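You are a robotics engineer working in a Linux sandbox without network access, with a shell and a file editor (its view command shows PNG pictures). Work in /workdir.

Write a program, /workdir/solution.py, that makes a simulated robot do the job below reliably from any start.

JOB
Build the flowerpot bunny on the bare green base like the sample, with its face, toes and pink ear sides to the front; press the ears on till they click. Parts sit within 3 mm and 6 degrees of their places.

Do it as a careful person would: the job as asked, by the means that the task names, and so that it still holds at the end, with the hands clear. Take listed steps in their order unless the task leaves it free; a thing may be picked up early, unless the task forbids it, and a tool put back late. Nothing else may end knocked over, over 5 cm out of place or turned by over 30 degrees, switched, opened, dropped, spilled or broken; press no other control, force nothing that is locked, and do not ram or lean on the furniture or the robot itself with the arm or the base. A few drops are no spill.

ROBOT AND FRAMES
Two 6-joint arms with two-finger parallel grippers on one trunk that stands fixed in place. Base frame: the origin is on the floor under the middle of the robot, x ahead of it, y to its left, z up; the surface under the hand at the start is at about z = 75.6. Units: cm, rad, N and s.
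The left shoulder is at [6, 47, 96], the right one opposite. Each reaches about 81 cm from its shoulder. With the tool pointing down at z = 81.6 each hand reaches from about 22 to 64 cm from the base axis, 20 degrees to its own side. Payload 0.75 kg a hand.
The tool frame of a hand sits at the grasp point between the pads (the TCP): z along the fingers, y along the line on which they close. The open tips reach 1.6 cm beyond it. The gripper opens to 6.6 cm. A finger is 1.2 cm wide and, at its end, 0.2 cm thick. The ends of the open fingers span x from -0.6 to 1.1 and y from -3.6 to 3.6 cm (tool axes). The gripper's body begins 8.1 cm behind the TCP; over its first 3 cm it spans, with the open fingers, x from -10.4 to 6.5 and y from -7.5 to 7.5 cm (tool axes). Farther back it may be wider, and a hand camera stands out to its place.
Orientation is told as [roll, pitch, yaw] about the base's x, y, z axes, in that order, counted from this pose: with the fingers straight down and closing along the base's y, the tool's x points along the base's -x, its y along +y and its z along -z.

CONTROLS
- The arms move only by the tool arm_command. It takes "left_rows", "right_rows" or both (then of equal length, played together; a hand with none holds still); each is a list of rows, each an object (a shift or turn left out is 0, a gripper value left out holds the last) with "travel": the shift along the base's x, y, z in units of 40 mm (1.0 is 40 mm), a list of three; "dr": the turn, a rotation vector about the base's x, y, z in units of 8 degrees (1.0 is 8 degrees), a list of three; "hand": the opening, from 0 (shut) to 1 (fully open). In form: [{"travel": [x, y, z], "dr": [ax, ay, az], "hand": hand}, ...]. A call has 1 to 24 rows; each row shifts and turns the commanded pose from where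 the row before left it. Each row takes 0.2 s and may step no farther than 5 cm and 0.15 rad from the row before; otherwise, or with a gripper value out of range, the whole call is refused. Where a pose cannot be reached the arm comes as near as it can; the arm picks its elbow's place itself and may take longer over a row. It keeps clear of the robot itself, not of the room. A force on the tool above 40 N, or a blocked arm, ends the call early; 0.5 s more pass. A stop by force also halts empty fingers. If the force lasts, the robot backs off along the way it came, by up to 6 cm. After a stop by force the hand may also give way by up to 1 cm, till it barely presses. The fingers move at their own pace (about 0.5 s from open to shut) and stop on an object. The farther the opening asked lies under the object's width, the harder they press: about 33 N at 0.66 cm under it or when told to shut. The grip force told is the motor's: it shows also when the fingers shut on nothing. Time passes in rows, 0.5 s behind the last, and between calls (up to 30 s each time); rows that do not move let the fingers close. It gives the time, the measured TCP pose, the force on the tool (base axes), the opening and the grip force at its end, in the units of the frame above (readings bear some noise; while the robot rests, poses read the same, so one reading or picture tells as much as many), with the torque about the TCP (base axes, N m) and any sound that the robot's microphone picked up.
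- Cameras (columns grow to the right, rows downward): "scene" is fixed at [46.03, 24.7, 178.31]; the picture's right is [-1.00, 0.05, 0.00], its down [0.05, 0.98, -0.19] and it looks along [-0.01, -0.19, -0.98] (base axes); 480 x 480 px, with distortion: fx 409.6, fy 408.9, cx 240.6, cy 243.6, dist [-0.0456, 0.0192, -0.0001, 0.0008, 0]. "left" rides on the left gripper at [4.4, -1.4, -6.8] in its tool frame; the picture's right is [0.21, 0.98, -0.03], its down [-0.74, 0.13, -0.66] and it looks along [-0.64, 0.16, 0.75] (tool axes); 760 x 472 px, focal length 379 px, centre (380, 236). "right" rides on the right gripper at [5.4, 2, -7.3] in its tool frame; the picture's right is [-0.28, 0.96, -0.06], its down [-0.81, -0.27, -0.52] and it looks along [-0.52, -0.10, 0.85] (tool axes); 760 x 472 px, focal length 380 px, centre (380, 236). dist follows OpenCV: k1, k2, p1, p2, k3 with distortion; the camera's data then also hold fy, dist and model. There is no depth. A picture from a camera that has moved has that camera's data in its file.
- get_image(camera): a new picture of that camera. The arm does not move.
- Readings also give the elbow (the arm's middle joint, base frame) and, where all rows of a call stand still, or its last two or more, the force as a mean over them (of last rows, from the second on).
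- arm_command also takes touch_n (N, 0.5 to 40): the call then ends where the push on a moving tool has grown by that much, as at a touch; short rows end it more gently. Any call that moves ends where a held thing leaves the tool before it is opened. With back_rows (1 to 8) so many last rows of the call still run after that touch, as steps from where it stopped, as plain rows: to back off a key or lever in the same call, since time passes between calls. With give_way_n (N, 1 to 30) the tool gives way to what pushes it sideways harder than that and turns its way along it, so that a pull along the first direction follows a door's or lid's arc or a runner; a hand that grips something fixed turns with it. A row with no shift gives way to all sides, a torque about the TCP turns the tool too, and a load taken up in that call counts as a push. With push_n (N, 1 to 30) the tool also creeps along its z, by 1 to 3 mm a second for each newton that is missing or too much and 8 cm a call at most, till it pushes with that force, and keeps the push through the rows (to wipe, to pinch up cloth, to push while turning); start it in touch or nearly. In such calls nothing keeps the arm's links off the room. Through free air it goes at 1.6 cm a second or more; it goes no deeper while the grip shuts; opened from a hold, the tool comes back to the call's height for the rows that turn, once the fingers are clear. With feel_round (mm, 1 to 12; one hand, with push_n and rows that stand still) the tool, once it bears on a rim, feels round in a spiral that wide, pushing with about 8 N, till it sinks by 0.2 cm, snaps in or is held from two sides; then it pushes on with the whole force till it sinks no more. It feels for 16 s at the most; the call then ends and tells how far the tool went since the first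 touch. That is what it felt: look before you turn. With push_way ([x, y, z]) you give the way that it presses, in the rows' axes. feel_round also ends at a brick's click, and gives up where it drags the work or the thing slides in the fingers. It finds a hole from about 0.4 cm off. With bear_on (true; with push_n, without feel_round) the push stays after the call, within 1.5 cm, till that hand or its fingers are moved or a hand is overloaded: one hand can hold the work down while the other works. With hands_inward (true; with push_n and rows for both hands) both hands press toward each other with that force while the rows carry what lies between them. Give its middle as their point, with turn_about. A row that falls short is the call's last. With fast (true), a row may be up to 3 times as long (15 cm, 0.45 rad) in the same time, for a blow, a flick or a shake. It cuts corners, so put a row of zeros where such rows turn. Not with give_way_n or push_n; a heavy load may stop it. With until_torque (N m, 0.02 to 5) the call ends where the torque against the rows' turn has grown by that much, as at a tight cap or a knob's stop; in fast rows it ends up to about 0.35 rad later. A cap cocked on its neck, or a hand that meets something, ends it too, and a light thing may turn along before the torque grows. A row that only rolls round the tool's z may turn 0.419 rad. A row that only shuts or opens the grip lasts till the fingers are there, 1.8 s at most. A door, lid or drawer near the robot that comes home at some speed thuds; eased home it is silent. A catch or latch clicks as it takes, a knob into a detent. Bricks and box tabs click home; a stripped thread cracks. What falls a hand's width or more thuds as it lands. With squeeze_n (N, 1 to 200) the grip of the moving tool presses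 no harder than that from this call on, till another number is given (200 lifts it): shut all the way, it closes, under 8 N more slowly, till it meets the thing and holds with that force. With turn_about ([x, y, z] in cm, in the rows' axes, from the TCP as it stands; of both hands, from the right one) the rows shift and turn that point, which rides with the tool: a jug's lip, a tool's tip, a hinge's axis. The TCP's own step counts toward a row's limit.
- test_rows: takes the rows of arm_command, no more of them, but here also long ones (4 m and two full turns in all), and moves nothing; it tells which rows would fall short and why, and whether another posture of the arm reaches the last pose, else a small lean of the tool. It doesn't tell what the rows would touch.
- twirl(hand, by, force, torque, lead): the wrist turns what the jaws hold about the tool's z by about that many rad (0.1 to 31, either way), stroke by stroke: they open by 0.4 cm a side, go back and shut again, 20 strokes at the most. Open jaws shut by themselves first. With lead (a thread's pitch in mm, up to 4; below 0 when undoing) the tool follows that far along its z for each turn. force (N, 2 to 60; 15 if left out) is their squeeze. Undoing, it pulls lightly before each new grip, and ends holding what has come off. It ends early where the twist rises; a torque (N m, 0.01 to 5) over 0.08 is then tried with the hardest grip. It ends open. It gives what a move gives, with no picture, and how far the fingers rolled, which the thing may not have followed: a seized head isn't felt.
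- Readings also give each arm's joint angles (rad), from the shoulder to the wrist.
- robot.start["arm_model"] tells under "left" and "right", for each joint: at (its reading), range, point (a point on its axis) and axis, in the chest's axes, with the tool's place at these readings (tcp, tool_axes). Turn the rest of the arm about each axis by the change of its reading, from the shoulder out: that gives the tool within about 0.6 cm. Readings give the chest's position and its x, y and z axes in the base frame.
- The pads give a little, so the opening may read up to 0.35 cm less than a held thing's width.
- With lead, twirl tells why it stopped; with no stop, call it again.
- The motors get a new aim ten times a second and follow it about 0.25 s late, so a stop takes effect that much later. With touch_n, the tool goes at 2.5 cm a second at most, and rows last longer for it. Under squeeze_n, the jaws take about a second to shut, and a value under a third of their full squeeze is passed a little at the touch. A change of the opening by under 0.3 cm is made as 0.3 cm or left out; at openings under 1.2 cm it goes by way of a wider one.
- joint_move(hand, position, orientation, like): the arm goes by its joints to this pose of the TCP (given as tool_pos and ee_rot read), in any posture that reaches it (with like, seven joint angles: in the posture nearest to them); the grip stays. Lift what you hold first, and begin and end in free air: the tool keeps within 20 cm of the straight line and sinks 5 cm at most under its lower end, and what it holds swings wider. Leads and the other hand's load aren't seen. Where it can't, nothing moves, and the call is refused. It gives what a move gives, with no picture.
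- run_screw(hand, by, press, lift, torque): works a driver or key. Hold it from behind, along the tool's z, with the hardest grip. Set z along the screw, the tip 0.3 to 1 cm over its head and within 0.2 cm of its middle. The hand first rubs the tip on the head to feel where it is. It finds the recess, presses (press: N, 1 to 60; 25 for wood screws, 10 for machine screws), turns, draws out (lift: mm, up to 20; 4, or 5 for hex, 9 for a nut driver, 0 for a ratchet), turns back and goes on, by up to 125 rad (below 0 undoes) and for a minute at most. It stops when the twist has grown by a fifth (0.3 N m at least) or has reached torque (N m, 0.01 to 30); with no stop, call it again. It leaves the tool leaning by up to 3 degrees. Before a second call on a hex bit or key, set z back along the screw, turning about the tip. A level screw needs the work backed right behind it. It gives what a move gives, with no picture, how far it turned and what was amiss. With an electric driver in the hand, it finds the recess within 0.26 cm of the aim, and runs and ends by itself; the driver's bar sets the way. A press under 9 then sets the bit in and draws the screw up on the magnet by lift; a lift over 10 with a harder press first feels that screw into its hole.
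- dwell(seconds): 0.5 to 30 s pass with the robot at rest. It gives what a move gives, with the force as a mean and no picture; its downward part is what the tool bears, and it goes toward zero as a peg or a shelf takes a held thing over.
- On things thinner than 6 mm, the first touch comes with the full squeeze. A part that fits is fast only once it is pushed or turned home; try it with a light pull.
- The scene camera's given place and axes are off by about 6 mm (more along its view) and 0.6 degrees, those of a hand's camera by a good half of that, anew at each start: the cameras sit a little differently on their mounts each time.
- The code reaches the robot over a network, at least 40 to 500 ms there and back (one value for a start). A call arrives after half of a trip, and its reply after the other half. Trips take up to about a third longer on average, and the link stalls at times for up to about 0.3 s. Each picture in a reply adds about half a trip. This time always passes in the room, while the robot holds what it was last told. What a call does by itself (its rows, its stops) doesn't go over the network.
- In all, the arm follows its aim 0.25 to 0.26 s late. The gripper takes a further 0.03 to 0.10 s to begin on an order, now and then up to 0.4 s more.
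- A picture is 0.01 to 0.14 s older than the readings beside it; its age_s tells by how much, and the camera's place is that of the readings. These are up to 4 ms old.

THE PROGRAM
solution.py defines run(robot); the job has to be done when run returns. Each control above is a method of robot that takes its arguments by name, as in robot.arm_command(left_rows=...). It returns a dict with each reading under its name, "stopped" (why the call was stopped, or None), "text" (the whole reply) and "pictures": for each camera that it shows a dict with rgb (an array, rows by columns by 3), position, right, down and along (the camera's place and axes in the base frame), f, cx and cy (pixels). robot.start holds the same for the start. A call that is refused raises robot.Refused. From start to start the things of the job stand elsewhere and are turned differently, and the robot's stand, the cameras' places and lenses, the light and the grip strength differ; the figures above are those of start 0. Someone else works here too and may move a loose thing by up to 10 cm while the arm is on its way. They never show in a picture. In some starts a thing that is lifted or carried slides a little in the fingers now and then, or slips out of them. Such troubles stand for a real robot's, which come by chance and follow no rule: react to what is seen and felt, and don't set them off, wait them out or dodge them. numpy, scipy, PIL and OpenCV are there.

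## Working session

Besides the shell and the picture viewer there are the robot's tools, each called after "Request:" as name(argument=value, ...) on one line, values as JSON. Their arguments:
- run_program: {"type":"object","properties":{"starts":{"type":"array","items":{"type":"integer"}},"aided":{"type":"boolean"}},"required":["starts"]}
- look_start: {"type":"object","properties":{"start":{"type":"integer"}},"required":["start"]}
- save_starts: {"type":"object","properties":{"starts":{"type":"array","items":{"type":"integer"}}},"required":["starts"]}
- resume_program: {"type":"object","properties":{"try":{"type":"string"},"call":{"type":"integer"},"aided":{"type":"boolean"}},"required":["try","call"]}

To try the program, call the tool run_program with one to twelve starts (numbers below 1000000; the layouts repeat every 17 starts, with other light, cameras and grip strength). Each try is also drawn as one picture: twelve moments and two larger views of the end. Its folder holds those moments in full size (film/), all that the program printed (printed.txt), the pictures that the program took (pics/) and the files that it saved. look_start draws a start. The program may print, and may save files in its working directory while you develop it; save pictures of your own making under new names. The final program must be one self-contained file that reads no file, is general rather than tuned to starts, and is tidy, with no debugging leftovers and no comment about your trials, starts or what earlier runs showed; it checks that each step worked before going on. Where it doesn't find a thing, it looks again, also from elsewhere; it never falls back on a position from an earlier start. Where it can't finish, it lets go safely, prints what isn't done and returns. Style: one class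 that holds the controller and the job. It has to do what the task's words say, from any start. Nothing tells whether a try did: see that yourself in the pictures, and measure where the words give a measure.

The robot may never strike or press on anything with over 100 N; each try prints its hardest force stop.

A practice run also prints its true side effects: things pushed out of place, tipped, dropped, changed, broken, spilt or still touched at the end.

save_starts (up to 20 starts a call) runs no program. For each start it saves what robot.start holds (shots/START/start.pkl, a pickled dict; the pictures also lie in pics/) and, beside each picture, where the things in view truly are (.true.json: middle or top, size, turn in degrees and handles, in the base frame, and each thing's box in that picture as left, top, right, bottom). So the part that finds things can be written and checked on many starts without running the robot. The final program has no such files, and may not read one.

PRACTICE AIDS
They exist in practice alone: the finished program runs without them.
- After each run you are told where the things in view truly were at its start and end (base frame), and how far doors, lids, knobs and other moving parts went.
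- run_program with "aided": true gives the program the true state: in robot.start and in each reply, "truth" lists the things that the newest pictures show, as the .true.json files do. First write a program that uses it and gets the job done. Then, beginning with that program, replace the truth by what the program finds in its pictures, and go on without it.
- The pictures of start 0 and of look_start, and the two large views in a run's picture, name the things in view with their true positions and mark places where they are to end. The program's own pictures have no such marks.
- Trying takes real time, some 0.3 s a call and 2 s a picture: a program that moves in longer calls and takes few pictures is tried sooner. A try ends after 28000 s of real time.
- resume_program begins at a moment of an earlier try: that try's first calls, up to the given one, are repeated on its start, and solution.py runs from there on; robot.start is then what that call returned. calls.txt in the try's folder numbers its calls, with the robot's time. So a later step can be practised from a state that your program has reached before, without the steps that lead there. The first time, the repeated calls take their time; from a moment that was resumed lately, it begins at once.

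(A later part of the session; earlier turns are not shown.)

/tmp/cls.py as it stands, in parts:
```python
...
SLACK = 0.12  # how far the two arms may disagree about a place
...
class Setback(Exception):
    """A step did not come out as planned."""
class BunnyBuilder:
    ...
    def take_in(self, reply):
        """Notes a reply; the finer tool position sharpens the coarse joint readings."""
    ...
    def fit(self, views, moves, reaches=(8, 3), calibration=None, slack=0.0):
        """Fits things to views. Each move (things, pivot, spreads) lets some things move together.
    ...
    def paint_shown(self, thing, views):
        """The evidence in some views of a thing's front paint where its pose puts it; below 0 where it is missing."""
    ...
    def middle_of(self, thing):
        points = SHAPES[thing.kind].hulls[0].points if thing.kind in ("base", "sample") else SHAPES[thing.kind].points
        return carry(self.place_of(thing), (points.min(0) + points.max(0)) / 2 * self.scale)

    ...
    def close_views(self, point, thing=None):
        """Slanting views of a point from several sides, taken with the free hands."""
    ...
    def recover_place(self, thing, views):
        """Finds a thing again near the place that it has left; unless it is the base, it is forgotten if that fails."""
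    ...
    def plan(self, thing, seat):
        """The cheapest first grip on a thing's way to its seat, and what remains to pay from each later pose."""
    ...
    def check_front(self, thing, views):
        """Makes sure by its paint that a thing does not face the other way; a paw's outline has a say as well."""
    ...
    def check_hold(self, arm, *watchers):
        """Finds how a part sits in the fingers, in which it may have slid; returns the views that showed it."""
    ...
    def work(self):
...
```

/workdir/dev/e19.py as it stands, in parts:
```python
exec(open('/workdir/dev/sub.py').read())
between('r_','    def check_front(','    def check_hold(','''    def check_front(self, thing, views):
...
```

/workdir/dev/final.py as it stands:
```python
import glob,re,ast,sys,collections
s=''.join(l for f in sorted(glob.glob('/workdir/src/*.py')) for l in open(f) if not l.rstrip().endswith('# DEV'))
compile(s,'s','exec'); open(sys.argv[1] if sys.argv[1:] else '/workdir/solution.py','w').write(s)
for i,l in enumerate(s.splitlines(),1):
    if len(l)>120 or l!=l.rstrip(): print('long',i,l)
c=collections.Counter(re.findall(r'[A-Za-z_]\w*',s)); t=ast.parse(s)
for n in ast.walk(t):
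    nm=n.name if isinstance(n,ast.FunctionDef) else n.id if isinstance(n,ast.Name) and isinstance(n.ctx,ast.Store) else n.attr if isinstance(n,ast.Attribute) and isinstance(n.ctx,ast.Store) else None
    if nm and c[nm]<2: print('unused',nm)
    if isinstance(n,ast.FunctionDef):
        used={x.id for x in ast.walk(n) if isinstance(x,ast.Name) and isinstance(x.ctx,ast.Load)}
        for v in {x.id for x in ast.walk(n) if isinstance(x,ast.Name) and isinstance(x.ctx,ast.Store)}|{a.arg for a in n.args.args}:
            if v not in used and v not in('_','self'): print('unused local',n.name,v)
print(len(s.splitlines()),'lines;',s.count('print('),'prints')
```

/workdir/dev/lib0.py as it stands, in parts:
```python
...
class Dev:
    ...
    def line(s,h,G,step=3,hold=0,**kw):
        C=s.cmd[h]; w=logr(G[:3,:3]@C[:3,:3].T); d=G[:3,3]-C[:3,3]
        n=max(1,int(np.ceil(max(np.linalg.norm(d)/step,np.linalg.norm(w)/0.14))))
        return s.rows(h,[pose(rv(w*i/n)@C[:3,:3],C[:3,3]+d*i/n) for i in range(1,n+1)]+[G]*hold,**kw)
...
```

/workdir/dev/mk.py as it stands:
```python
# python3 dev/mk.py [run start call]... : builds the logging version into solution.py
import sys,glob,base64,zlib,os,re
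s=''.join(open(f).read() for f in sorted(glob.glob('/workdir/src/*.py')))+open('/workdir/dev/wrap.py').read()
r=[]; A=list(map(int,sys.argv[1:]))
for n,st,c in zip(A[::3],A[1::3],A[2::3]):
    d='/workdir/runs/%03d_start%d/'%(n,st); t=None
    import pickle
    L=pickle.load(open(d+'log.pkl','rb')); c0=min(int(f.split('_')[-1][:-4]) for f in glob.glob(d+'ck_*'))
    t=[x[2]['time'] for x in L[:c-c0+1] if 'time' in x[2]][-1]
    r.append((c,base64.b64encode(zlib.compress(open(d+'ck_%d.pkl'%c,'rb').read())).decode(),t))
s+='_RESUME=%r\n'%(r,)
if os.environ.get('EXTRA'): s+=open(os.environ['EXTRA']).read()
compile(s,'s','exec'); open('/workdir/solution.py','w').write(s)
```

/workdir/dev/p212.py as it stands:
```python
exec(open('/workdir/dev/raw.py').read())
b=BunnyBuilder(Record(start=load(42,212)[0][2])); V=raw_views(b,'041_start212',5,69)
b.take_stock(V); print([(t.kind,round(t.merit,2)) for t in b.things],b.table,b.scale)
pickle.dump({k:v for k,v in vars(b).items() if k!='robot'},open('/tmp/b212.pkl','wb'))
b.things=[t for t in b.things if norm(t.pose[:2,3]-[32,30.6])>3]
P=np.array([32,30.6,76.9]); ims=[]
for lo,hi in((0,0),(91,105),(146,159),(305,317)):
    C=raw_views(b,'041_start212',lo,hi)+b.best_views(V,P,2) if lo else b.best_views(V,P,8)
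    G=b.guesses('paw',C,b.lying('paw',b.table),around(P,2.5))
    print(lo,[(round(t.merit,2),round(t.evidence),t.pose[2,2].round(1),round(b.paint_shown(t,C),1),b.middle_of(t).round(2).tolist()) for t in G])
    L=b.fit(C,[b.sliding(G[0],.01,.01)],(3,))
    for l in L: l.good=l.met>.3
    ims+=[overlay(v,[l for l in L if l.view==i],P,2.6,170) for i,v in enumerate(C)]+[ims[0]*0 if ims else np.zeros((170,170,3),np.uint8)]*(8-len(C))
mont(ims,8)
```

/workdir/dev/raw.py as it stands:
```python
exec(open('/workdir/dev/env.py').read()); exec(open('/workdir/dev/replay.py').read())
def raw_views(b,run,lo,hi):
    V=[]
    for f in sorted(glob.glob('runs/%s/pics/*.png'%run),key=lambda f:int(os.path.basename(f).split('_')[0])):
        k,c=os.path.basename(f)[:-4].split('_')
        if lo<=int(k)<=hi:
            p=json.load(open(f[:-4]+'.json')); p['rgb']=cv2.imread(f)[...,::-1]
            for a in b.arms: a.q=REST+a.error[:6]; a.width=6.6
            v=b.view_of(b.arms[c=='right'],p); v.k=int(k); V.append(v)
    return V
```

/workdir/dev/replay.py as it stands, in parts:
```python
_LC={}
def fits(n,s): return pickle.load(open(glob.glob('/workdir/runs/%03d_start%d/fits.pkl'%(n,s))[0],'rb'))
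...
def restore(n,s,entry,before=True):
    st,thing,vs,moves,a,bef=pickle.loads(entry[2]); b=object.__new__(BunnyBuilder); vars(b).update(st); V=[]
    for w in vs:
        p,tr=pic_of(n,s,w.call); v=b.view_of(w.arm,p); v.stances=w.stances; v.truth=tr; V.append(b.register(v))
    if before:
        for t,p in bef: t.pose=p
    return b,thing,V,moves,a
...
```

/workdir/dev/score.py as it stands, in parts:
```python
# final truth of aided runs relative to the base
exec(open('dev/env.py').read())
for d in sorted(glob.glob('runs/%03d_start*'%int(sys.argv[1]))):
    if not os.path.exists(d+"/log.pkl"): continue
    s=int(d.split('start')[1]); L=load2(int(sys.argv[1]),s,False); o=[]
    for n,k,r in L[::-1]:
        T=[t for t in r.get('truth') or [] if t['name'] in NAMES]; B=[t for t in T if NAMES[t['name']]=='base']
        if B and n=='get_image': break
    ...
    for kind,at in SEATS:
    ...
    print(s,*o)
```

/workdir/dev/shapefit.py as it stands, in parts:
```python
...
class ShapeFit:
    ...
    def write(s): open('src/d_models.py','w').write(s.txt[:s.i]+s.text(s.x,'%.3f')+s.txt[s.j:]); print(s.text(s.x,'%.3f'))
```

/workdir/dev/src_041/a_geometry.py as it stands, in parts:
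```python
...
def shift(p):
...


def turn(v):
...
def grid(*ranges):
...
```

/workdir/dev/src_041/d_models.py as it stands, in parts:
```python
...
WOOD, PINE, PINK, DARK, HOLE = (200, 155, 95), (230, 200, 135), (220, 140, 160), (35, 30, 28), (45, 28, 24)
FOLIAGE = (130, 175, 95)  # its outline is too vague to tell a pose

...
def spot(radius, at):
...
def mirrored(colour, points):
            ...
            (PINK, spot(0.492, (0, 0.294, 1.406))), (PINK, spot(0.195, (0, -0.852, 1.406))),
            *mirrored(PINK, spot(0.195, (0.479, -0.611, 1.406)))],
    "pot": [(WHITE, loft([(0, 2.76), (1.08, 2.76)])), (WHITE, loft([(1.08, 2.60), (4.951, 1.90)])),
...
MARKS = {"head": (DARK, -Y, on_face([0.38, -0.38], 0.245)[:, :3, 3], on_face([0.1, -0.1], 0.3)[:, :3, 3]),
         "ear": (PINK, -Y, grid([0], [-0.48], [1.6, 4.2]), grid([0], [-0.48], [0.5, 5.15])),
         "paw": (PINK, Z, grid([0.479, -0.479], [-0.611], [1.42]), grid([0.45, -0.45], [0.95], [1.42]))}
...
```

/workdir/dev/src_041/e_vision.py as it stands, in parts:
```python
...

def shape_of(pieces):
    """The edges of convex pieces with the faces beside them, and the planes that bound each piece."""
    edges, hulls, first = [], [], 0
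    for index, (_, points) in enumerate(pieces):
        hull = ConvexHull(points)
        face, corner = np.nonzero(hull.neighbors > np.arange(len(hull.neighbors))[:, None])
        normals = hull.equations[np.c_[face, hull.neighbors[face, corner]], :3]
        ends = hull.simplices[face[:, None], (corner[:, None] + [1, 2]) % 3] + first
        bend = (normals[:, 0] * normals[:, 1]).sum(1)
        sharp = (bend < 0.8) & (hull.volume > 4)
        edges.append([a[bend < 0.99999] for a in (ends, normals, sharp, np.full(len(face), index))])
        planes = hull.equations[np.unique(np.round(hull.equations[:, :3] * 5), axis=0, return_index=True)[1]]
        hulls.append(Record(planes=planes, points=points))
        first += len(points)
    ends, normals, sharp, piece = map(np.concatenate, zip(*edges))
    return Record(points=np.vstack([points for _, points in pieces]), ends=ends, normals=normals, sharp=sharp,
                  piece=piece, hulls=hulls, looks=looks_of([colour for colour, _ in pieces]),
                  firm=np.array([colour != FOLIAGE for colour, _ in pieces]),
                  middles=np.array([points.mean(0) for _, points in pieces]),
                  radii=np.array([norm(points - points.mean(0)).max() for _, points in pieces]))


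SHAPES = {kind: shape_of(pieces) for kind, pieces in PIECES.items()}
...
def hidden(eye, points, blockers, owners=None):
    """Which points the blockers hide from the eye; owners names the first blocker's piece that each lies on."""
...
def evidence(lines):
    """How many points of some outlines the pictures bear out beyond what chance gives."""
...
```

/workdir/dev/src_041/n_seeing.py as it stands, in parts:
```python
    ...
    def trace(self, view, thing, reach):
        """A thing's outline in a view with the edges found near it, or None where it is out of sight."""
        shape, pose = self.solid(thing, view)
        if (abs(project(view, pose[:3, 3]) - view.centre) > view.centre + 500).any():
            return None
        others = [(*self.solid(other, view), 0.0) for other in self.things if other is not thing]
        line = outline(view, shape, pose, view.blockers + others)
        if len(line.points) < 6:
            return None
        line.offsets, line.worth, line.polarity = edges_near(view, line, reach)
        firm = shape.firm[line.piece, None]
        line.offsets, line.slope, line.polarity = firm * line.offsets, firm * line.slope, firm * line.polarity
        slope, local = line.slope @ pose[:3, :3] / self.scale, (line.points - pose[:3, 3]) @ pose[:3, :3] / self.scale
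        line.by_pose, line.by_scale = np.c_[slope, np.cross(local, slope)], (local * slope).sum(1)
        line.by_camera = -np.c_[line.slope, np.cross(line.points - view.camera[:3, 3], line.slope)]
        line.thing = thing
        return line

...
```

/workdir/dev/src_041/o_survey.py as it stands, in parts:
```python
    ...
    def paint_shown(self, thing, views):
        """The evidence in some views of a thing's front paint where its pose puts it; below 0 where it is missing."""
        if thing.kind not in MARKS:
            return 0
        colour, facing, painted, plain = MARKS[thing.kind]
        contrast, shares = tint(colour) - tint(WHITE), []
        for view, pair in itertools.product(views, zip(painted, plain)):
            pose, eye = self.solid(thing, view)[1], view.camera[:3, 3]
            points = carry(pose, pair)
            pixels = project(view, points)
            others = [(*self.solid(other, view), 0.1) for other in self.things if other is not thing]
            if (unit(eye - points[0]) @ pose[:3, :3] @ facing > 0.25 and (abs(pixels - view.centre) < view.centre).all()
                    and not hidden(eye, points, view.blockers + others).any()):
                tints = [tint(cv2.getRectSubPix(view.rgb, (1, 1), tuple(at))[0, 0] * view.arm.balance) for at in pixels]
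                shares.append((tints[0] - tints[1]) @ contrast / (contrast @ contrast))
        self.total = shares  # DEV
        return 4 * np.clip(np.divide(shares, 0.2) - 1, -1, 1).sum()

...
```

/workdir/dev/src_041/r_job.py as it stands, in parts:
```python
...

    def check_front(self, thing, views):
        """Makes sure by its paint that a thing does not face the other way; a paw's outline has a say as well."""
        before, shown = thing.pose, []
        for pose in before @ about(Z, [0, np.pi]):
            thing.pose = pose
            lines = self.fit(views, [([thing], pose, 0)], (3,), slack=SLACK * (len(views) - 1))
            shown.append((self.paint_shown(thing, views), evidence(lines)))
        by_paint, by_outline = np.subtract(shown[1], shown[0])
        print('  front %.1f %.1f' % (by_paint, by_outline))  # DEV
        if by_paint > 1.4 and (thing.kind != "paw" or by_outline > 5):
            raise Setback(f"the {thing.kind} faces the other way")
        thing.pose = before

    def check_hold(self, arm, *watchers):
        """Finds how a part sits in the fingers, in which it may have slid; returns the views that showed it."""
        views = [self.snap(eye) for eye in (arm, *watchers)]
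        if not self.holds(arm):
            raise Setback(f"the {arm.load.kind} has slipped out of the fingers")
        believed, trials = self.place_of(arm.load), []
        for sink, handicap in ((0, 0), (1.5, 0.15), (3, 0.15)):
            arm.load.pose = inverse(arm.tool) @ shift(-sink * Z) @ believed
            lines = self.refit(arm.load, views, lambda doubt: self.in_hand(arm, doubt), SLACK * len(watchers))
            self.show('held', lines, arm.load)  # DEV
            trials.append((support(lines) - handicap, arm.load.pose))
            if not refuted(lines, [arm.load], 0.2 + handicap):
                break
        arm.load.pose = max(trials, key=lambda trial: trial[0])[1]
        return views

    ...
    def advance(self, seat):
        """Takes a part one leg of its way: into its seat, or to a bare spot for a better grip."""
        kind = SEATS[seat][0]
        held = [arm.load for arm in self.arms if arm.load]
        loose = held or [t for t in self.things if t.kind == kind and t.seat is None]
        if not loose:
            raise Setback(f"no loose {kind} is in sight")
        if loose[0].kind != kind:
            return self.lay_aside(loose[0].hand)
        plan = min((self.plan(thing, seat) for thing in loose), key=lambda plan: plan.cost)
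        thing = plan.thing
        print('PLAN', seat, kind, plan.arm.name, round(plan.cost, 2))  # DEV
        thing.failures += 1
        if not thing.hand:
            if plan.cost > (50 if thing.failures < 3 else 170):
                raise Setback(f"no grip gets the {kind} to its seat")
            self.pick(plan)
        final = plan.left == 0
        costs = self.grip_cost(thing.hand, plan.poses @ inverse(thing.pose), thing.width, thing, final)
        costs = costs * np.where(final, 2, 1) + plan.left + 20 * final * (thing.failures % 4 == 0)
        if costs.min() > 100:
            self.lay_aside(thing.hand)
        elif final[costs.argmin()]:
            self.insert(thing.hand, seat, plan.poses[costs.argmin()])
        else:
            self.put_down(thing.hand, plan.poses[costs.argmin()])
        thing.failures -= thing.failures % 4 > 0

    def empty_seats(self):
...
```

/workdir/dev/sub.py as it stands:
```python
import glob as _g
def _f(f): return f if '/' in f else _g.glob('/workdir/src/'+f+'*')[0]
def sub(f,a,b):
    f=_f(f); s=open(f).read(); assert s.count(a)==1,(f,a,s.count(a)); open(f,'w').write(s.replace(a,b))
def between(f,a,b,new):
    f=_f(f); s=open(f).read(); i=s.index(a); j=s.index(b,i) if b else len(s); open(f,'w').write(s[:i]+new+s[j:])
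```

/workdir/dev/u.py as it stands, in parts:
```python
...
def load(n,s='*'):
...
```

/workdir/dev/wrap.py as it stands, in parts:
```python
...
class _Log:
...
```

View /workdir/v/a.png

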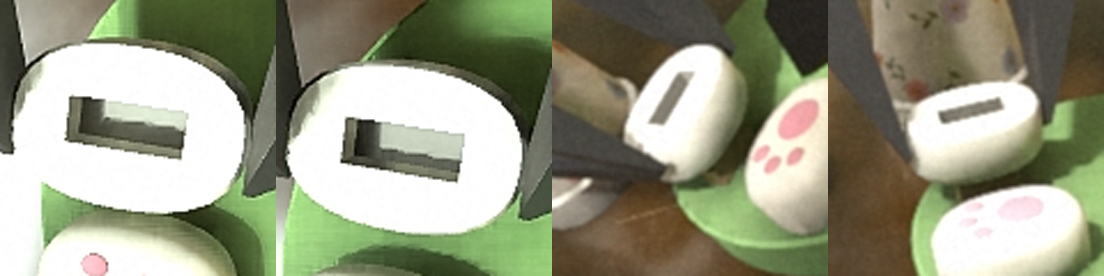

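```bash
cd /workdir && cat > dev/e20.py <<'EOF'
exec(open('/workdir/dev/sub.py').read())
sub('d_','FOLIAGE = (130','SLOT = (110, 105, 85)\nFOLIAGE = (130')
sub('d_','''            *mirrored(PINK, spot(0.195, (0.479, -0.611, 1.406)))],''','''            *mirrored(PINK, spot(0.195, (0.479, -0.611, 1.406))),
            (SLOT, grid([-0.32, 0.32], [-0.8, 0.8], [0, 0.01]))],''')
sub('e_','''                  firm=np.array([colour != FOLIAGE for colour, _ in pieces]),
''','''                  firm=np.array([colour != FOLIAGE for colour, _ in pieces]),
                  pale=np.array([colour == PINK for colour, _ in pieces]),
''')
sub('e_','''def shape_of(pieces):''','''def burnt_out(view, pixels):
    """Which pixels lie amid plain white, where a pale paint may be lost in the glare."""
    spots = np.float32(pixels[:, None] + grid([-2, 0, 2], [-2, 0, 2]))
    return cv2.remap(view.rgb, spots, None, cv2.INTER_LINEAR).min(2).mean(1) > 250


def shape_of(pieces):''')
sub('n_','''        firm = shape.firm[line.piece, None]
''','''        line.rim &= ~(shape.pale[line.piece] & burnt_out(view, line.pixels))
        firm = shape.firm[line.piece, None]
''')
sub('o_','''                    and not hidden(eye, points, view.blockers + others).any()):
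''','''                    and not hidden(eye, points, view.blockers + others).any()
                    and not (colour == PINK and burnt_out(view, pixels).all())):
''')
between('r_','    def check_front(','    def check_hold(','''    def check_front(self, thing, views):
        """Makes sure that a thing faces as it is thought to: a paw by its toes and slot, others by their paint."""
        half = SHAPES[thing.kind].points[:, 2].max() / 2 * self.scale * Z
        flips = np.pi * np.array([0 * Z, Z, X, Y] if thing.kind == "paw" else [0 * Z, Z])
        poses, shown = thing.pose @ shift(half) @ turn(flips) @ shift(-half), []
        for pose in poses:
            thing.pose = pose
            if thing.kind == "paw":
                shown.append(evidence(self.fit(views, [([thing], pose, 0)], (3,), slack=SLACK * (len(views) - 1))) / 8)
            else:
                shown.append(self.paint_shown(thing, views))
        print('  front', np.round(shown, 1))  # DEV
        best = np.argmax([shown[0] + 1.4, *shown[1:]])
        thing.pose = poses[best]
        if best:
            raise Setback(f"the {thing.kind} faces another way")

''')
sub('r_','''        thing.failures -= thing.failures % 4 > 0
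''','''        if not start_over:
            thing.failures -= 1
        elif thing.seat is None:
            self.recover_place(thing, self.close_views(self.middle_of(thing), thing))
''')
sub('r_','''        final = plan.left == 0
''','''        final, start_over = plan.left == 0, thing.failures % 4 == 0
''')
sub('r_','20 * final * (thing.failures % 4 == 0)','20 * final * start_over')
EOF
python3 dev/e20.py; python3 dev/p212.py | grep -v "^find\|^jaws\|^cal" | sed 's/np.float..//g' | cut -c1-200
cat > dev/front2.py <<'EOF'
exec(open('/workdir/dev/env.py').read()); exec(open('/workdir/dev/replay.py').read())
import builtins
R={}; got=[]; print=lambda *a: got.append(a[1]); tops=[]
for d in sorted(glob.glob('runs/03[45]_start*')+glob.glob('runs/04[02]_start*')):
    n,s=int(d[5:8]),int(d.split('start')[1]); last=None; top={}
    for e in fits(n,s):
        if e[1]=='confirm' or (e[1]=='sight' and last!='sight'):
            t=pickle.loads(e[2])[1]
            if t.kind in MARKS:
                b,t,V,moves,a=restore(n,s,e,False)
                for v in V: top[v.arm.name]=max(top.get(v.arm.name,0),int(cv2.blur(v.rgb.min(2),(9,9)).max()))
                try: b.check_front(t,V)
                except Setback: pass
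                g=got[-1]; R.setdefault((t.kind,e[1]),[]).append((g[0]-g[1],g[0]-max(g[2:],default=0),n,s,e[0]))
        if e[1]!='held': last=e[1]
    _LC.clear(); tops+=top.values()
print=builtins.print; print(sorted(tops))
for k,v in R.items():
    v=np.array(v); P=[0,2,10,25,50]
    print(k,len(v),'turned',np.percentile(v[:,0],P).round(1),'over',np.percentile(v[:,1],P).round(1),v[v[:,:2].min(1)<-.5].round(1).tolist()[:6])
EOF
python3 dev/front2.py
```

```text
[('base', (0.6)), ('sample', (0.46)), ('holder', (0.68)), ('head', (0.69)), ('pot', (0.45)), ('ruff', (0.58)), ('carrot', (0.63)), ('paw', (0.58)), ('paw', (0.46))] 76.34018932776215 1.010517304905210
0 [((0.48), 120, (1.0), (-2.2), [31.86, 30.27, 77.1]), ((0.43), 109, (-1.0), (0.0), [31.86, 30.3, 76.74]), ((0.35), 75, (-0.4), (0.0), [31.83, 30.36, 76.93])]
91 [((0.49), 158, (1.0), (-9.3), [31.89, 30.29, 77.08]), ((0.37), 127, (-1.0), (0.0), [31.89, 30.31, 76.79]), ((0.28), 73, (0.3), (-28.0), [31.96, 30.11, 77.06])]
146 [((0.51), 167, (1.0), (-12.7), [31.88, 30.3, 77.09]), ((0.37), 130, (-1.0), (0.0), [31.88, 30.33, 76.78]), ((0.26), 65, (0.0), (-19.4), [31.99, 30.05, 76.99])]
305 [((0.47), 151, (1.0), (-4.3), [31.88, 30.28, 77.08]), ((0.36), 122, (-1.0), (0.0), [31.87, 30.29, 76.78]), ((0.28), 72, (0.2), (-23.5), [31.95, 30.12, 76.99])]
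[237, 239, 243, 244, 247, 248, 252, 254, 254, 254, 254, 254, 255, 255, 255, 255, 255, 255, 255, 255, 255, 255, 255, 255, 255, 255, 255, 255, 255, 255, 255, 255, 255, 255, 255, 255, 255, 255, 255, 255, 255, 255, 255, 255, 255, 255, 255, 255, 255, 255, 255, 255, 255, 255, 255, 255, 255, 255]
('paw', 'confirm') 183 turned [-0.2 -0.1  1.1  2.5  4. ] over [-0.6 -0.2  2.1  4.6  6.3] [[-0.2, -0.6, 34.0, 176.0, 76.0]]
('paw', 'sight') 58 turned [2.  2.4 3.2 4.1 5.3] over [6.5 6.8 8.  8.6 9.5] []
('head', 'confirm') 69 turned [0. 0. 0. 0. 0.] over [0. 0. 0. 0. 0.] []
('head', 'sight') 27 turned [0.  0.  0.  4.7 7.7] over [0. 0. 0. 4. 8.] []
('ear', 'confirm') 189 turned [0. 0. 0. 0. 0.] over [0. 0. 0. 0. 0.] []
('ear', 'sight') 54 turned [0.  3.5 4.  4.  4. ] over [0. 0. 4. 4. 4.] []
```

```bash
cd /workdir && cat > /tmp/x.py <<'EOF'
def run(robot):
    r=_Log(robot); now=r.start; r.start=_pk.load(open('/workdir/runs/042_start212/log.pkl','rb'))[0][2] if 0 else _START
    b=BunnyBuilder(r); b.take_in(now)
    try: b.work()
    except Exception: print(_tb.format_exc()[-700:])
    finally: _pk.dump(r.log,open('log.pkl','wb')); _pk.dump(_fits,open('fits.pkl','wb'))
MOST_STEPS=8
EOF
python3 - <<'EOF'
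import pickle,numpy as np
s=pickle.load(open('/workdir/runs/042_start212/log.pkl','rb'))[0][2]
s={k:v for k,v in s.items() if k not in('truth','text')}
s['pictures']={k:{a:np.asarray(b).tolist() for a,b in p.items() if a!='rgb'} for k,p in s['pictures'].items()}
open('/tmp/x.py','a').write('_START=%r\n'%s)
EOF
EXTRA=/tmp/x.py python3 dev/mk.py; tail -2 runs/041_start212/calls.txt
```

```text
1597 2517.3 s get_image
1598 2522.4 s arm_command
```

Request:
resume_program(try="041_start212", call=1598, aided=true)

```text
start 212: the program ran to its end; ended at 3114 s after 309 calls; force stops 0; side effects: none; picture: runs/043_start212/film.png
truly, at the start (base frame, cm): green plaster base middle [46.2, 5.0, 80.9], turned -87.0 degrees; wooden bunny paw middle [32.0, 30.6, 76.9], turned -70.0 degrees; wooden bunny paw middle [44.4, -8.0, 76.9], turned -129.0 degrees; flowered clay pot middle [42.4, 15.0, 78.7], turned -13.0 degrees; blue pleated ruff middle [35.0, 2.0, 76.7], turned -52.0 degrees; wooden bunny head middle [35.0, 10.3, 78.5], turned 127.0 degrees; wooden carrot ornament middle [33.1, -8.8, 76.9], turned 13.0 degrees; wooden bunny ear middle [38.3, -9.5, 80.6], turned -16.0 degrees; wooden bunny ear middle [39.0, -13.9, 80.6], turned -123.0 degrees; drying peg holder middle [39.9, -13.2, 77.3], turned -82.0 degrees; sample flowerpot bunny middle [49.4, -28.3, 85.7], turned -85.0 degrees; wooden gift tag middle [57.8, 0.9, 76.4], turned -24.0 degrees; rubber stamp middle [59.8, -23.4, 77.6], turned -120.0 degrees; soap pump middle [64.7, 13.4, 77.7], turned 97.0 degrees
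truly, at the end (base frame, cm): green plaster base middle [46.4, 4.8, 80.9], turned -85.0 degrees; wooden bunny paw middle [39.2, 27.8, 76.9], turned 1.0 degrees; wooden bunny paw middle [43.1, 2.9, 78.5], turned -85.0 degrees; flowered clay pot middle [42.4, 15.0, 78.7], turned -13.0 degrees; blue pleated ruff middle [35.0, 2.0, 76.7], turned -52.0 degrees; wooden bunny head middle [35.0, 10.3, 78.5], turned 127.0 degrees; wooden carrot ornament middle [33.1, -8.8, 76.9], turned 13.0 degrees; wooden bunny ear middle [38.3, -9.5, 80.6], turned -16.0 degrees; wooden bunny ear middle [39.0, -13.9, 80.6], turned -123.0 degrees; sample flowerpot bunny middle [49.4, -28.3, 85.7], turned -85.0 degrees; rubber stamp middle [59.8, -23.4, 77.6], turned -120.0 degrees; drying peg holder middle [39.9, -13.2, 77.3], turned -82.0 degrees; wooden plaque middle [71.2, -28.2, 76.6], turned 98.0 degrees
truly, parts that move: soap pump plunger slides from 0 (shut) to 12 (open) mm: -0 at the start, -0 to -0 on the way, -0 at the end; ink pad lid turns from 0 (shut) to 180 (open) degrees: 180 at the start, 180 to 180 on the way, 180 at the end; top drawer unit drawer slides from 0 (shut) to 455 (open) mm: 0 at the start, 0 to 0 on the way, 0 at the end
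ON BASE paw 0 0.54 [42.9  2.5 78.5] [0.01 0.   1.  ]
Setback: the paw faces another way
Setback: the paw faces another way
Not done: the paw is not in its seat; the pot is not in its seat; the ruff is not in its seat; the head is not in its seat; the ear is not in its seat; the ear is not in its seat; the carrot is not in its seat
```

```bash
cd /workdir && cp dev/solution_041.py solution.py; grep -v "travel\|creep\|viewpoint\|review\|  at \|width" runs/043_start212/out.txt | cut -c1-130 | grep -v "^find \(base\|sample\|holder\|head\|pot\|ruff\|carrot\|ear\)" | sed -n 4,70p
```

```text
cal 629 [ 0.004 -0.085  0.02  -0.002  0.004  0.   ] [-0.004  0.085 -0.02  -0.005 -0.004  0.   ] 0.00021
find paw ['0.48/0.52'] others ['0.17/0.31', '0.12/0.29', '0.13/0.29', '0.13/0.29', '0.17/0.29', '0.16/0.28']
find paw [] others ['0.16/0.30', '0.13/0.30', '0.16/0.29', '0.12/0.28', '0.13/0.28', '0.13/0.28']
find paw ['0.36/0.29'] others ['0.20/0.32', '0.23/0.30', '0.28/0.29', '0.26/0.28', '0.24/0.28', '0.27/0.28']
find paw [] others ['0.12/0.30', '0.14/0.30', '0.17/0.29', '0.16/0.29', '0.14/0.29', '0.16/0.28']
find paw [] others ['0.07/0.15', '0.08/0.15', '0.11/0.15', '0.06/0.13', '0.05/0.12', '0.06/0.11']
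find paw ['0.29/0.19'] others ['0.23/0.20', '0.28/0.19', '0.12/0.19', '0.10/0.19', '0.27/0.18', '0.11/0.16']
find paw [] others ['0.08/0.15', '0.13/0.15', '0.12/0.15', '0.11/0.15', '0.10/0.15', '0.07/0.15']
find paw ['0.54/0.41'] others []
find paw ['0.34/0.30'] others []
find paw ['0.54/0.47'] others ['0.07/0.17', '0.06/0.16', '0.10/0.15', '0.05/0.15', '0.06/0.15', '0.06/0.14']
find paw ['0.25/0.31'] others ['0.12/0.16', '0.08/0.16', '0.08/0.16', '0.06/0.16', '0.07/0.15', '0.09/0.14']
find paw [] others ['0.09/0.16', '0.08/0.16', '0.13/0.16', '0.08/0.15', '0.08/0.14', '0.09/0.14']
  sits paw 0.54 [ 0.05 -0.01  0.05 -0.01  0.01] twist -0.2
ON BASE paw 0 0.54 [42.9  2.5 78.5] [0.01 0.   1.  ]
CHECKPOINT 101 t 2760.8
PLAN 1 paw left 1.2
  103 confirm paw support [0.54] all 0.54 moved [-0.03  0.01  0.12] [-0.4  0.4 -1.1]
  front [5.3 5.3 6.5 6.7]
  108 confirm paw support [0.6] all 0.60 moved [-0.03 -0.    0.07] [-0.5  0.1 -0.5]
  front [5.9 6.  5.  4.9]
  114 held paw support [0.42] all 0.42 moved [-0.05  0.01  0.04] [ 0.  -2.6  0.8]
  116 held paw support [0.23] all 0.23 moved [-0.04  0.    0.01] [-0.8 -3.6  1.1]
  released paw 3.62
  123 confirm paw support [0.38] all 0.38 moved [0.13 0.11 0.12] [0.1 0.  1.7]
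  front [3.  3.2 4.9 4.9]
Setback: the paw faces another way
CHECKPOINT 123 t 2800.1
  released paw 6.6
  sits paw 0.54 [ 0.06 -0.   -0.02 -0.01  0.01] twist -0.5
CHECKPOINT 182 t 2891.2
PLAN 1 paw left 10.73
  184 confirm paw support [0.7] all 0.70 moved [ 0.01  0.03 -0.02] [-0.   0.   0.4]
  front [8.4 8.5 5.2 5. ]
  188 confirm paw support [0.64] all 0.64 moved [ 0.01 -0.   -0.04] [-0.4 -0.1  0. ]
  front [8.9 9.1 3.4 4.3]
  194 held paw support [0.48] all 0.48 moved [-0.1   0.01  0.03] [ 0.1  0.6 -0.1]
  197 held paw support [0.44] all 0.44 moved [-0.06  0.01  0.04] [ 0.1  2.  -0. ]
  released paw 4.65
  203 confirm paw support [0.56] all 0.56 moved [-0.12 -0.   -0.07] [ 1.  -0.7  0.1]
  front [6.2 6.4 2.8 2.9]
CHECKPOINT 203 t 2928.4
PLAN 1 paw left 8.32
  206 confirm paw support [0.62] all 0.62 moved [-0.02  0.01 -0.  ] [-0.3  0.1 -0.2]
  front [6.7 6.7 3.3 3.1]
  209 confirm paw support [0.55] all 0.55 moved [ 0.02 -0.02 -0.05] [ 0.3 -0.4 -0.1]
  front [7.  6.9 2.7 2.5]
  214 held paw support [0.46] all 0.46 moved [0.   0.01 0.02] [ 0.5 -0.1  0.2]
  216 held paw support [0.24] all 0.24 moved [-0.02  0.02  0.07] [ 0.5 -1.9  0.5]
  released paw 4.65
  223 confirm paw support [0.45] all 0.45 moved [-0.14  0.02 -0.09] [ 1.4 -1.   0.7]
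  front [ 5.7  5.8 -0.8 -1. ]
CHECKPOINT 223 t 2963.6
PLAN 1 paw left 3.39
  226 confirm paw support [0.3] all 0.30 moved [-0.05 -0.16  0.04] [-1.2  0.6  0.1]
  front [ 3.1  7.7 -0.8 -0.7]
Setback: the paw faces another way
CHECKPOINT 226 t 2979.5
  released paw 6.6
  sits paw 0.56 [ 0.05 -0.03 -0.05 -0.01  0.01] twist -0.2
CHECKPOINT 285 t 3071.6
PLAN 1 paw left 4.7
  287 confirm paw support [0.56] all 0.56 moved [0.03 0.01 0.04] [-1.   0.1  0.4]
  front [ 9.2  4.2 -0.8 -0.7]
  291 confirm paw support [0.52] all 0.52 moved [-0.    0.02  0.04] [-0.5  0.2 -0. ]
  front [ 8.1  3.7  0.  -0.1]
  296 held paw support [0.53] all 0.53 moved [ 0.04 -0.   -0.01] [ 0.4 -0.2 -0.4]
```

```bash
cd /workdir && cat > /tmp/x.py <<'EOF'
_fl=BunnyBuilder.first_look
def _fl2(b):
    _fl(b)
    for t in b.things: t.failures=3
BunnyBuilder.first_look=_fl2
EOF
EXTRA=/tmp/x.py python3 dev/mk.py
```

```text
(no output)
```

Request:
run_program(starts=[212,218], aided=true)

```text
start 212: the program ran to its end; ended at 1659 s after 844 calls; force stops 0; side effects: none; picture: runs/044_start212/film.png
truly, at the start (base frame, cm): green plaster base middle [46.2, 5.0, 80.9], turned -87.0 degrees; wooden bunny paw middle [32.0, 30.6, 76.9], turned -70.0 degrees; wooden bunny paw middle [44.4, -8.0, 76.9], turned -129.0 degrees; flowered clay pot middle [42.4, 15.0, 78.7], turned -13.0 degrees; blue pleated ruff middle [35.0, 2.0, 76.7], turned -52.0 degrees; wooden bunny head middle [35.0, 10.3, 78.5], turned 127.0 degrees; wooden carrot ornament middle [33.1, -8.8, 76.9], turned 13.0 degrees; wooden bunny ear middle [38.3, -9.5, 80.6], turned -16.0 degrees; wooden bunny ear middle [39.0, -13.9, 80.6], turned -123.0 degrees; drying peg holder middle [39.9, -13.2,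 77.3], turned -82.0 degrees; sample flowerpot bunny middle [49.4, -28.3, 85.7], turned -85.0 degrees; wooden gift tag middle [57.8, 0.9, 76.4], turned -24.0 degrees; rubber stamp middle [59.8, -23.4, 77.6], turned -120.0 degrees; soap pump middle [64.7, 13.4, 77.7], turned 97.0 degrees
truly, at the end (base frame, cm): green plaster base middle [46.8, 0.1, 80.9], turned -87.0 degrees; wooden bunny paw middle [43.4, -1.6, 78.5], turned -87.0 degrees; wooden bunny paw middle [43.2, 1.5, 78.5], turned -87.0 degrees; flowered clay pot middle [47.9, 0.2, 80.2], turned -54.0 degrees; blue pleated ruff middle [47.9, 0.2, 83.2], turned 130.0 degrees; wooden bunny head middle [47.9, 0.2, 85.9], turned -88.0 degrees; wooden carrot ornament middle [46.2, -4.1, 79.8], turned 94.0 degrees; wooden bunny ear middle [48.0, -0.8, 90.3], turned -87.0 degrees; wooden bunny ear middle [47.9, 1.2, 90.3], turned -88.0 degrees; sample flowerpot bunny middle [49.4, -28.3, 85.7], turned -85.0 degrees; rubber stamp middle [59.8, -23.4, 77.6], turned -120.0 degrees; drying peg holder middle [39.9, -13.2, 77.3], turned -82.0 degrees; wooden plaque middle [71.2, -28.2, 76.6], turned 98.0 degrees
truly, parts that move: soap pump plunger slides from 0 (shut) to 12 (open) mm: -0 at the start, -0 to -0 on the way, -0 at the end; ink pad lid turns from 0 (shut) to 180 (open) degrees: 180 at the start, 180 to 180 on the way, 180 at the end; top drawer unit drawer slides from 0 (shut) to 455 (open) mm: 0 at the start, 0 to 0 on the way, 0 at the end
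FOUND paw 0.63 [51.1 15.5 77.1] [-0.  0.  1.]
Setback: the base is not where it was
FOUND base 0.63 [46.  -0.2 77.2] [-0.01 -0.    1.  ]
FOUND paw 0.62 [ 48.  -12.6  77.1] [-0.  0.  1.]
FOUND pot 0.43 [43.5 11.4 78.8] [-0.01  0.    1.  ]
FOUND ruff 0.61 [36.  -2.8 76.8] [-0. -0.  1.]
FOUND head 0.71 [43.  11.5 78.7] [-0.  0.  1.]
FOUND ear 0.61 [34.9  0.2 79.2] [-0.01  0.    1.  ]
FOUND ear 0.66 [35.   1.  79.2] [-0.  0.  1.]
FOUND carrot 0.73 [38.  7. 77.] [-0.86 -0.5   0.09]
The bunny is built.
wall 1680 cpu 296

start 218: the program ran to its end; ended at 1758 s after 783 calls; force stops 0; side effects: none; picture: runs/044_start218/film.png
truly, at the start (base frame, cm): green plaster base middle [46.6, -1.6, 79.8], turned -90.0 degrees; wooden bunny paw middle [35.0, -3.4, 75.8], turned -23.0 degrees; wooden bunny paw middle [48.7, 11.2, 75.8], turned -106.0 degrees; flowered clay pot middle [58.1, 11.1, 77.6], turned 179.0 degrees; blue pleated ruff middle [55.9, 24.4, 75.5], turned -106.0 degrees; wooden bunny head middle [39.8, 14.6, 77.4], turned -16.0 degrees; wooden carrot ornament middle [33.9, -21.8, 75.7], turned -168.0 degrees; wooden bunny ear middle [46.3, -16.9, 79.4], turned 122.0 degrees; wooden bunny ear middle [43.6, -22.1, 79.4], turned 26.0 degrees; drying peg holder middle [44.1, -20.5, 76.2], turned -131.0 degrees; sample flowerpot bunny middle [43.1, -34.2, 84.6], turned -96.0 degrees; wooden gift tag middle [58.1, -9.7, 75.2], turned 152.0 degrees; ink pad middle [58.2, -24.1, 75.8], turned -75.0 degrees; rubber stamp middle [53.5, -35.0, 76.4], turned -86.0 degrees
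truly, at the end (base frame, cm): 
truly, parts that move: soap pump plunger slides from 0 (shut) to 12 (open) mm: -0 at the start, -0 to -0 on the way, -0 at the end; ink pad lid turns from 0 (shut) to 180 (open) degrees: 180 at the start, 180 to 180 on the way, 180 at the end; top drawer unit drawer slides from 0 (shut) to 455 (open) mm: 0 at the start, 0 to 0 on the way, 0 at the end
FOUND paw 0.55 [35.1 -3.6 75.7] [0. 0. 1.]
FOUND paw 0.68 [57.6 18.5 75.6] [ 0. -0.  1.]
FOUND pot 0.45 [39.5  6.  77.4] [0. 0. 1.]
FOUND ruff 0.64 [35.5 -4.2 75.4] [ 0.01 -0.    1.  ]
FOUND head 0.78 [36.6 -7.6 77.3] [0. 0. 1.]
FOUND ear 0.63 [ 40.5 -13.2  77.9] [ 0.   -0.01  1.  ]
FOUND ear 0.6 [35.7 -6.  77.8] [-0. -0.  1.]
FOUND carrot 0.75 [35.9  1.6 75.6] [-0.96 -0.27  0.09]
The bunny is built.
wall 1740 cpu 264
```

```bash
cd /workdir && python3 dev/final.py && python3 dev/score.py 44 && python3 - <<'EOF'
import glob,re,numpy as np
R={}
for f in sorted(glob.glob('runs/0[2-4]*/out.txt')):
    if int(f[5:8])<26: continue
    seen=set()
    for l in open(f):
        m=re.match(r"find (\w+) \[(.*?)\] others \[(.*?)\]",l)
        if m and m[1] not in seen and (seen or m[1]=='base'):
            seen.add(m[1]); a=[float(x) for x in re.findall(r"'([\d.]+)/",m[2])]; o=[float(x) for x in re.findall(r"'([\d.]+)/",m[3])]
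            R.setdefault(m[1],[]).append((min(a or [0]),max(o or [0]),f[5:17]))
for k,v in R.items(): print(k,len(v),[(a,n) for a,_,n in sorted(v)[:4]],'median',np.median([a for a,_,_ in v]),'false',sorted(o for _,o,_ in v)[-3:])
EOF
```

```text
unused __init__
1889 lines; 3 prints
212 paw 0.13/0/y0 paw 0.16/0/y0 pot 0.14/0 ruf 0.08/0 hea 0.11/0/y-1 ear 0.15/0/y0 ear 0.14/0/y-1 car 0.11/0
218 paw 0.07/0/y0 paw 0.06/0/y2 pot 0.07/0 ruf 0.08/0 hea 0.11/0/y-1 ear 0.15/0/y-1 ear 0.18/0/y-1 car 0.08/0
base 68 [(0.36, '032_start156'), (0.41, '035_start183'), (0.43, '027_start149'), (0.44, '027_start132')] median 0.66 false [0.31, 0.31, 0.31]
sample 67 [(0.39, '028_start160'), (0.41, '034_start177'), (0.45, '026_start144'), (0.45, '027_start147')] median 0.51 false [0.11, 0.11, 0.11]
holder 67 [(0.52, '034_start176'), (0.57, '028_start159'), (0.58, '027_start145'), (0.59, '034_start162')] median 0.7 false [0.4, 0.41, 0.42]
head 67 [(0.63, '027_start145'), (0.63, '028_start145'), (0.63, '027_start132'), (0.65, '028_start160')] median 0.73 false [0.25, 0.25, 0.26]
pot 68 [(0, '032_start156'), (0.44, '028_start159'), (0.45, '026_start142'), (0.45, '042_start212')] median 0.53 false [0.21, 0.21, 0.21]
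ruff 67 [(0.53, '027_start132'), (0.54, '040_start200'), (0.55, '028_start155'), (0.55, '027_start145')] median 0.6 false [0.21, 0.21, 0.21]
carrot 67 [(0.33, '026_start141'), (0.54, '026_start151'), (0.58, '026_start144'), (0.62, '027_start147')] median 0.72 false [0.34, 0.35, 0.36]
paw 67 [(0.42, '042_start212'), (0.43, '026_start144'), (0.44, '034_start177'), (0.44, '027_start147')] median 0.54 false [0.22, 0.22, 0.23]
ear 65 [(0.44, '028_start157'), (0.44, '034_start174'), (0.44, '034_start176'), (0.45, '026_start140')] median 0.53 false [0.15, 0.16, 0.19]
```

```bash
cd /workdir && head -3 runs/032_start156/out.txt | cut -c1-100; grep -h "^find pot \['" runs/02[6-9]*/out.txt runs/0[34]*/out.txt | sed "s/find pot \['//; s/\/.*//" | sort -n | uniq -c | head -22 | tr '\n' ' '; grep -n "SURE" src/*.py | cut -c1-140
```

```text
  released pot 1.4
  travel left cost 0.1 2 [ 0.2 -0.1  1.6  0.   1.3  0. ]
  travel right cost 1.0 2 [ 0.2 -0.1  1.6  0.   1.3  0. ]
      1 0.25       7 0.26       5 0.27       2 0.28       1 0.29       2 0.30       1 0.31       2 0.34       2 0.35       1 0.39       4 0.42       2 0.43       5 0.44      12 0.45       1 0.46       9 0.47       4 0.48       5 0.49       5 0.50       8 0.51      13 0.52      13 0.53 src/m_motion.py:18:SURE = 0.38  # the share of its outline that the pictures have to bear out for a part to count as found
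src/o_survey.py:173:                    if thing.merit > SURE:
src/o_survey.py:188:        if part and part.merit > SURE:
src/o_survey.py:206:                self.things += [ear for ear in self.guesses("ear", close, ways, zone)[:1] if ear.merit > SURE + 0.05]
src/o_survey.py:283:        self.things = [t for t in self.things if t.merit > SURE or t.kind not in PINCHES]
```

```bash
cd /workdir && wc -l solution.py && python3 -c "import ast;ast.parse(open('solution.py').read())" && head -60 solution.py
```

```text
1889 solution.py
"""Builds the flowerpot bunny on its green base with two soft arms and their hand cameras.

Lengths are in cm and angles in rad. A pose is a 4 x 4 matrix; most helpers also take stacks of them.
"""
import itertools
from types import SimpleNamespace as Record

import cv2
import numpy as np
from scipy import ndimage, sparse
from scipy.sparse.csgraph import connected_components
from scipy.spatial import ConvexHull
from scipy.spatial.transform import Rotation

# ---------------------------------------------------------------- poses

X, Y, Z = np.eye(3)


def norm(v):
    return np.linalg.norm(v, axis=-1)


def unit(v):
    return v / np.maximum(norm(v), 1e-9)[..., None]


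def shift(p):
    p = np.asarray(p, float)
    pose = np.tile(np.eye(4), p.shape[:-1] + (1, 1))
    pose[..., :3, 3] = p
    return pose


def turn(v):
    v = np.asarray(v, float)
    pose = shift(0 * v)
    pose[..., :3, :3] = Rotation.from_rotvec(v.reshape(-1, 3)).as_matrix().reshape(v.shape + (3,))
    return pose


def about(axis, angle):
    return turn(np.multiply.outer(angle, axis))


def turn_of(pose):
    return Rotation.from_matrix(pose[..., :3, :3]).as_rotvec()


def yaw_of(pose):
    return np.arctan2(pose[1, 0], pose[0, 0])


def inverse(pose):
    back = shift(0 * pose[..., :3, 3])
    back[..., :3, :3] = pose[..., :3, :3].swapaxes(-1, -2)
    return back @ shift(-pose[..., :3, 3])


def carry(pose, points):
```

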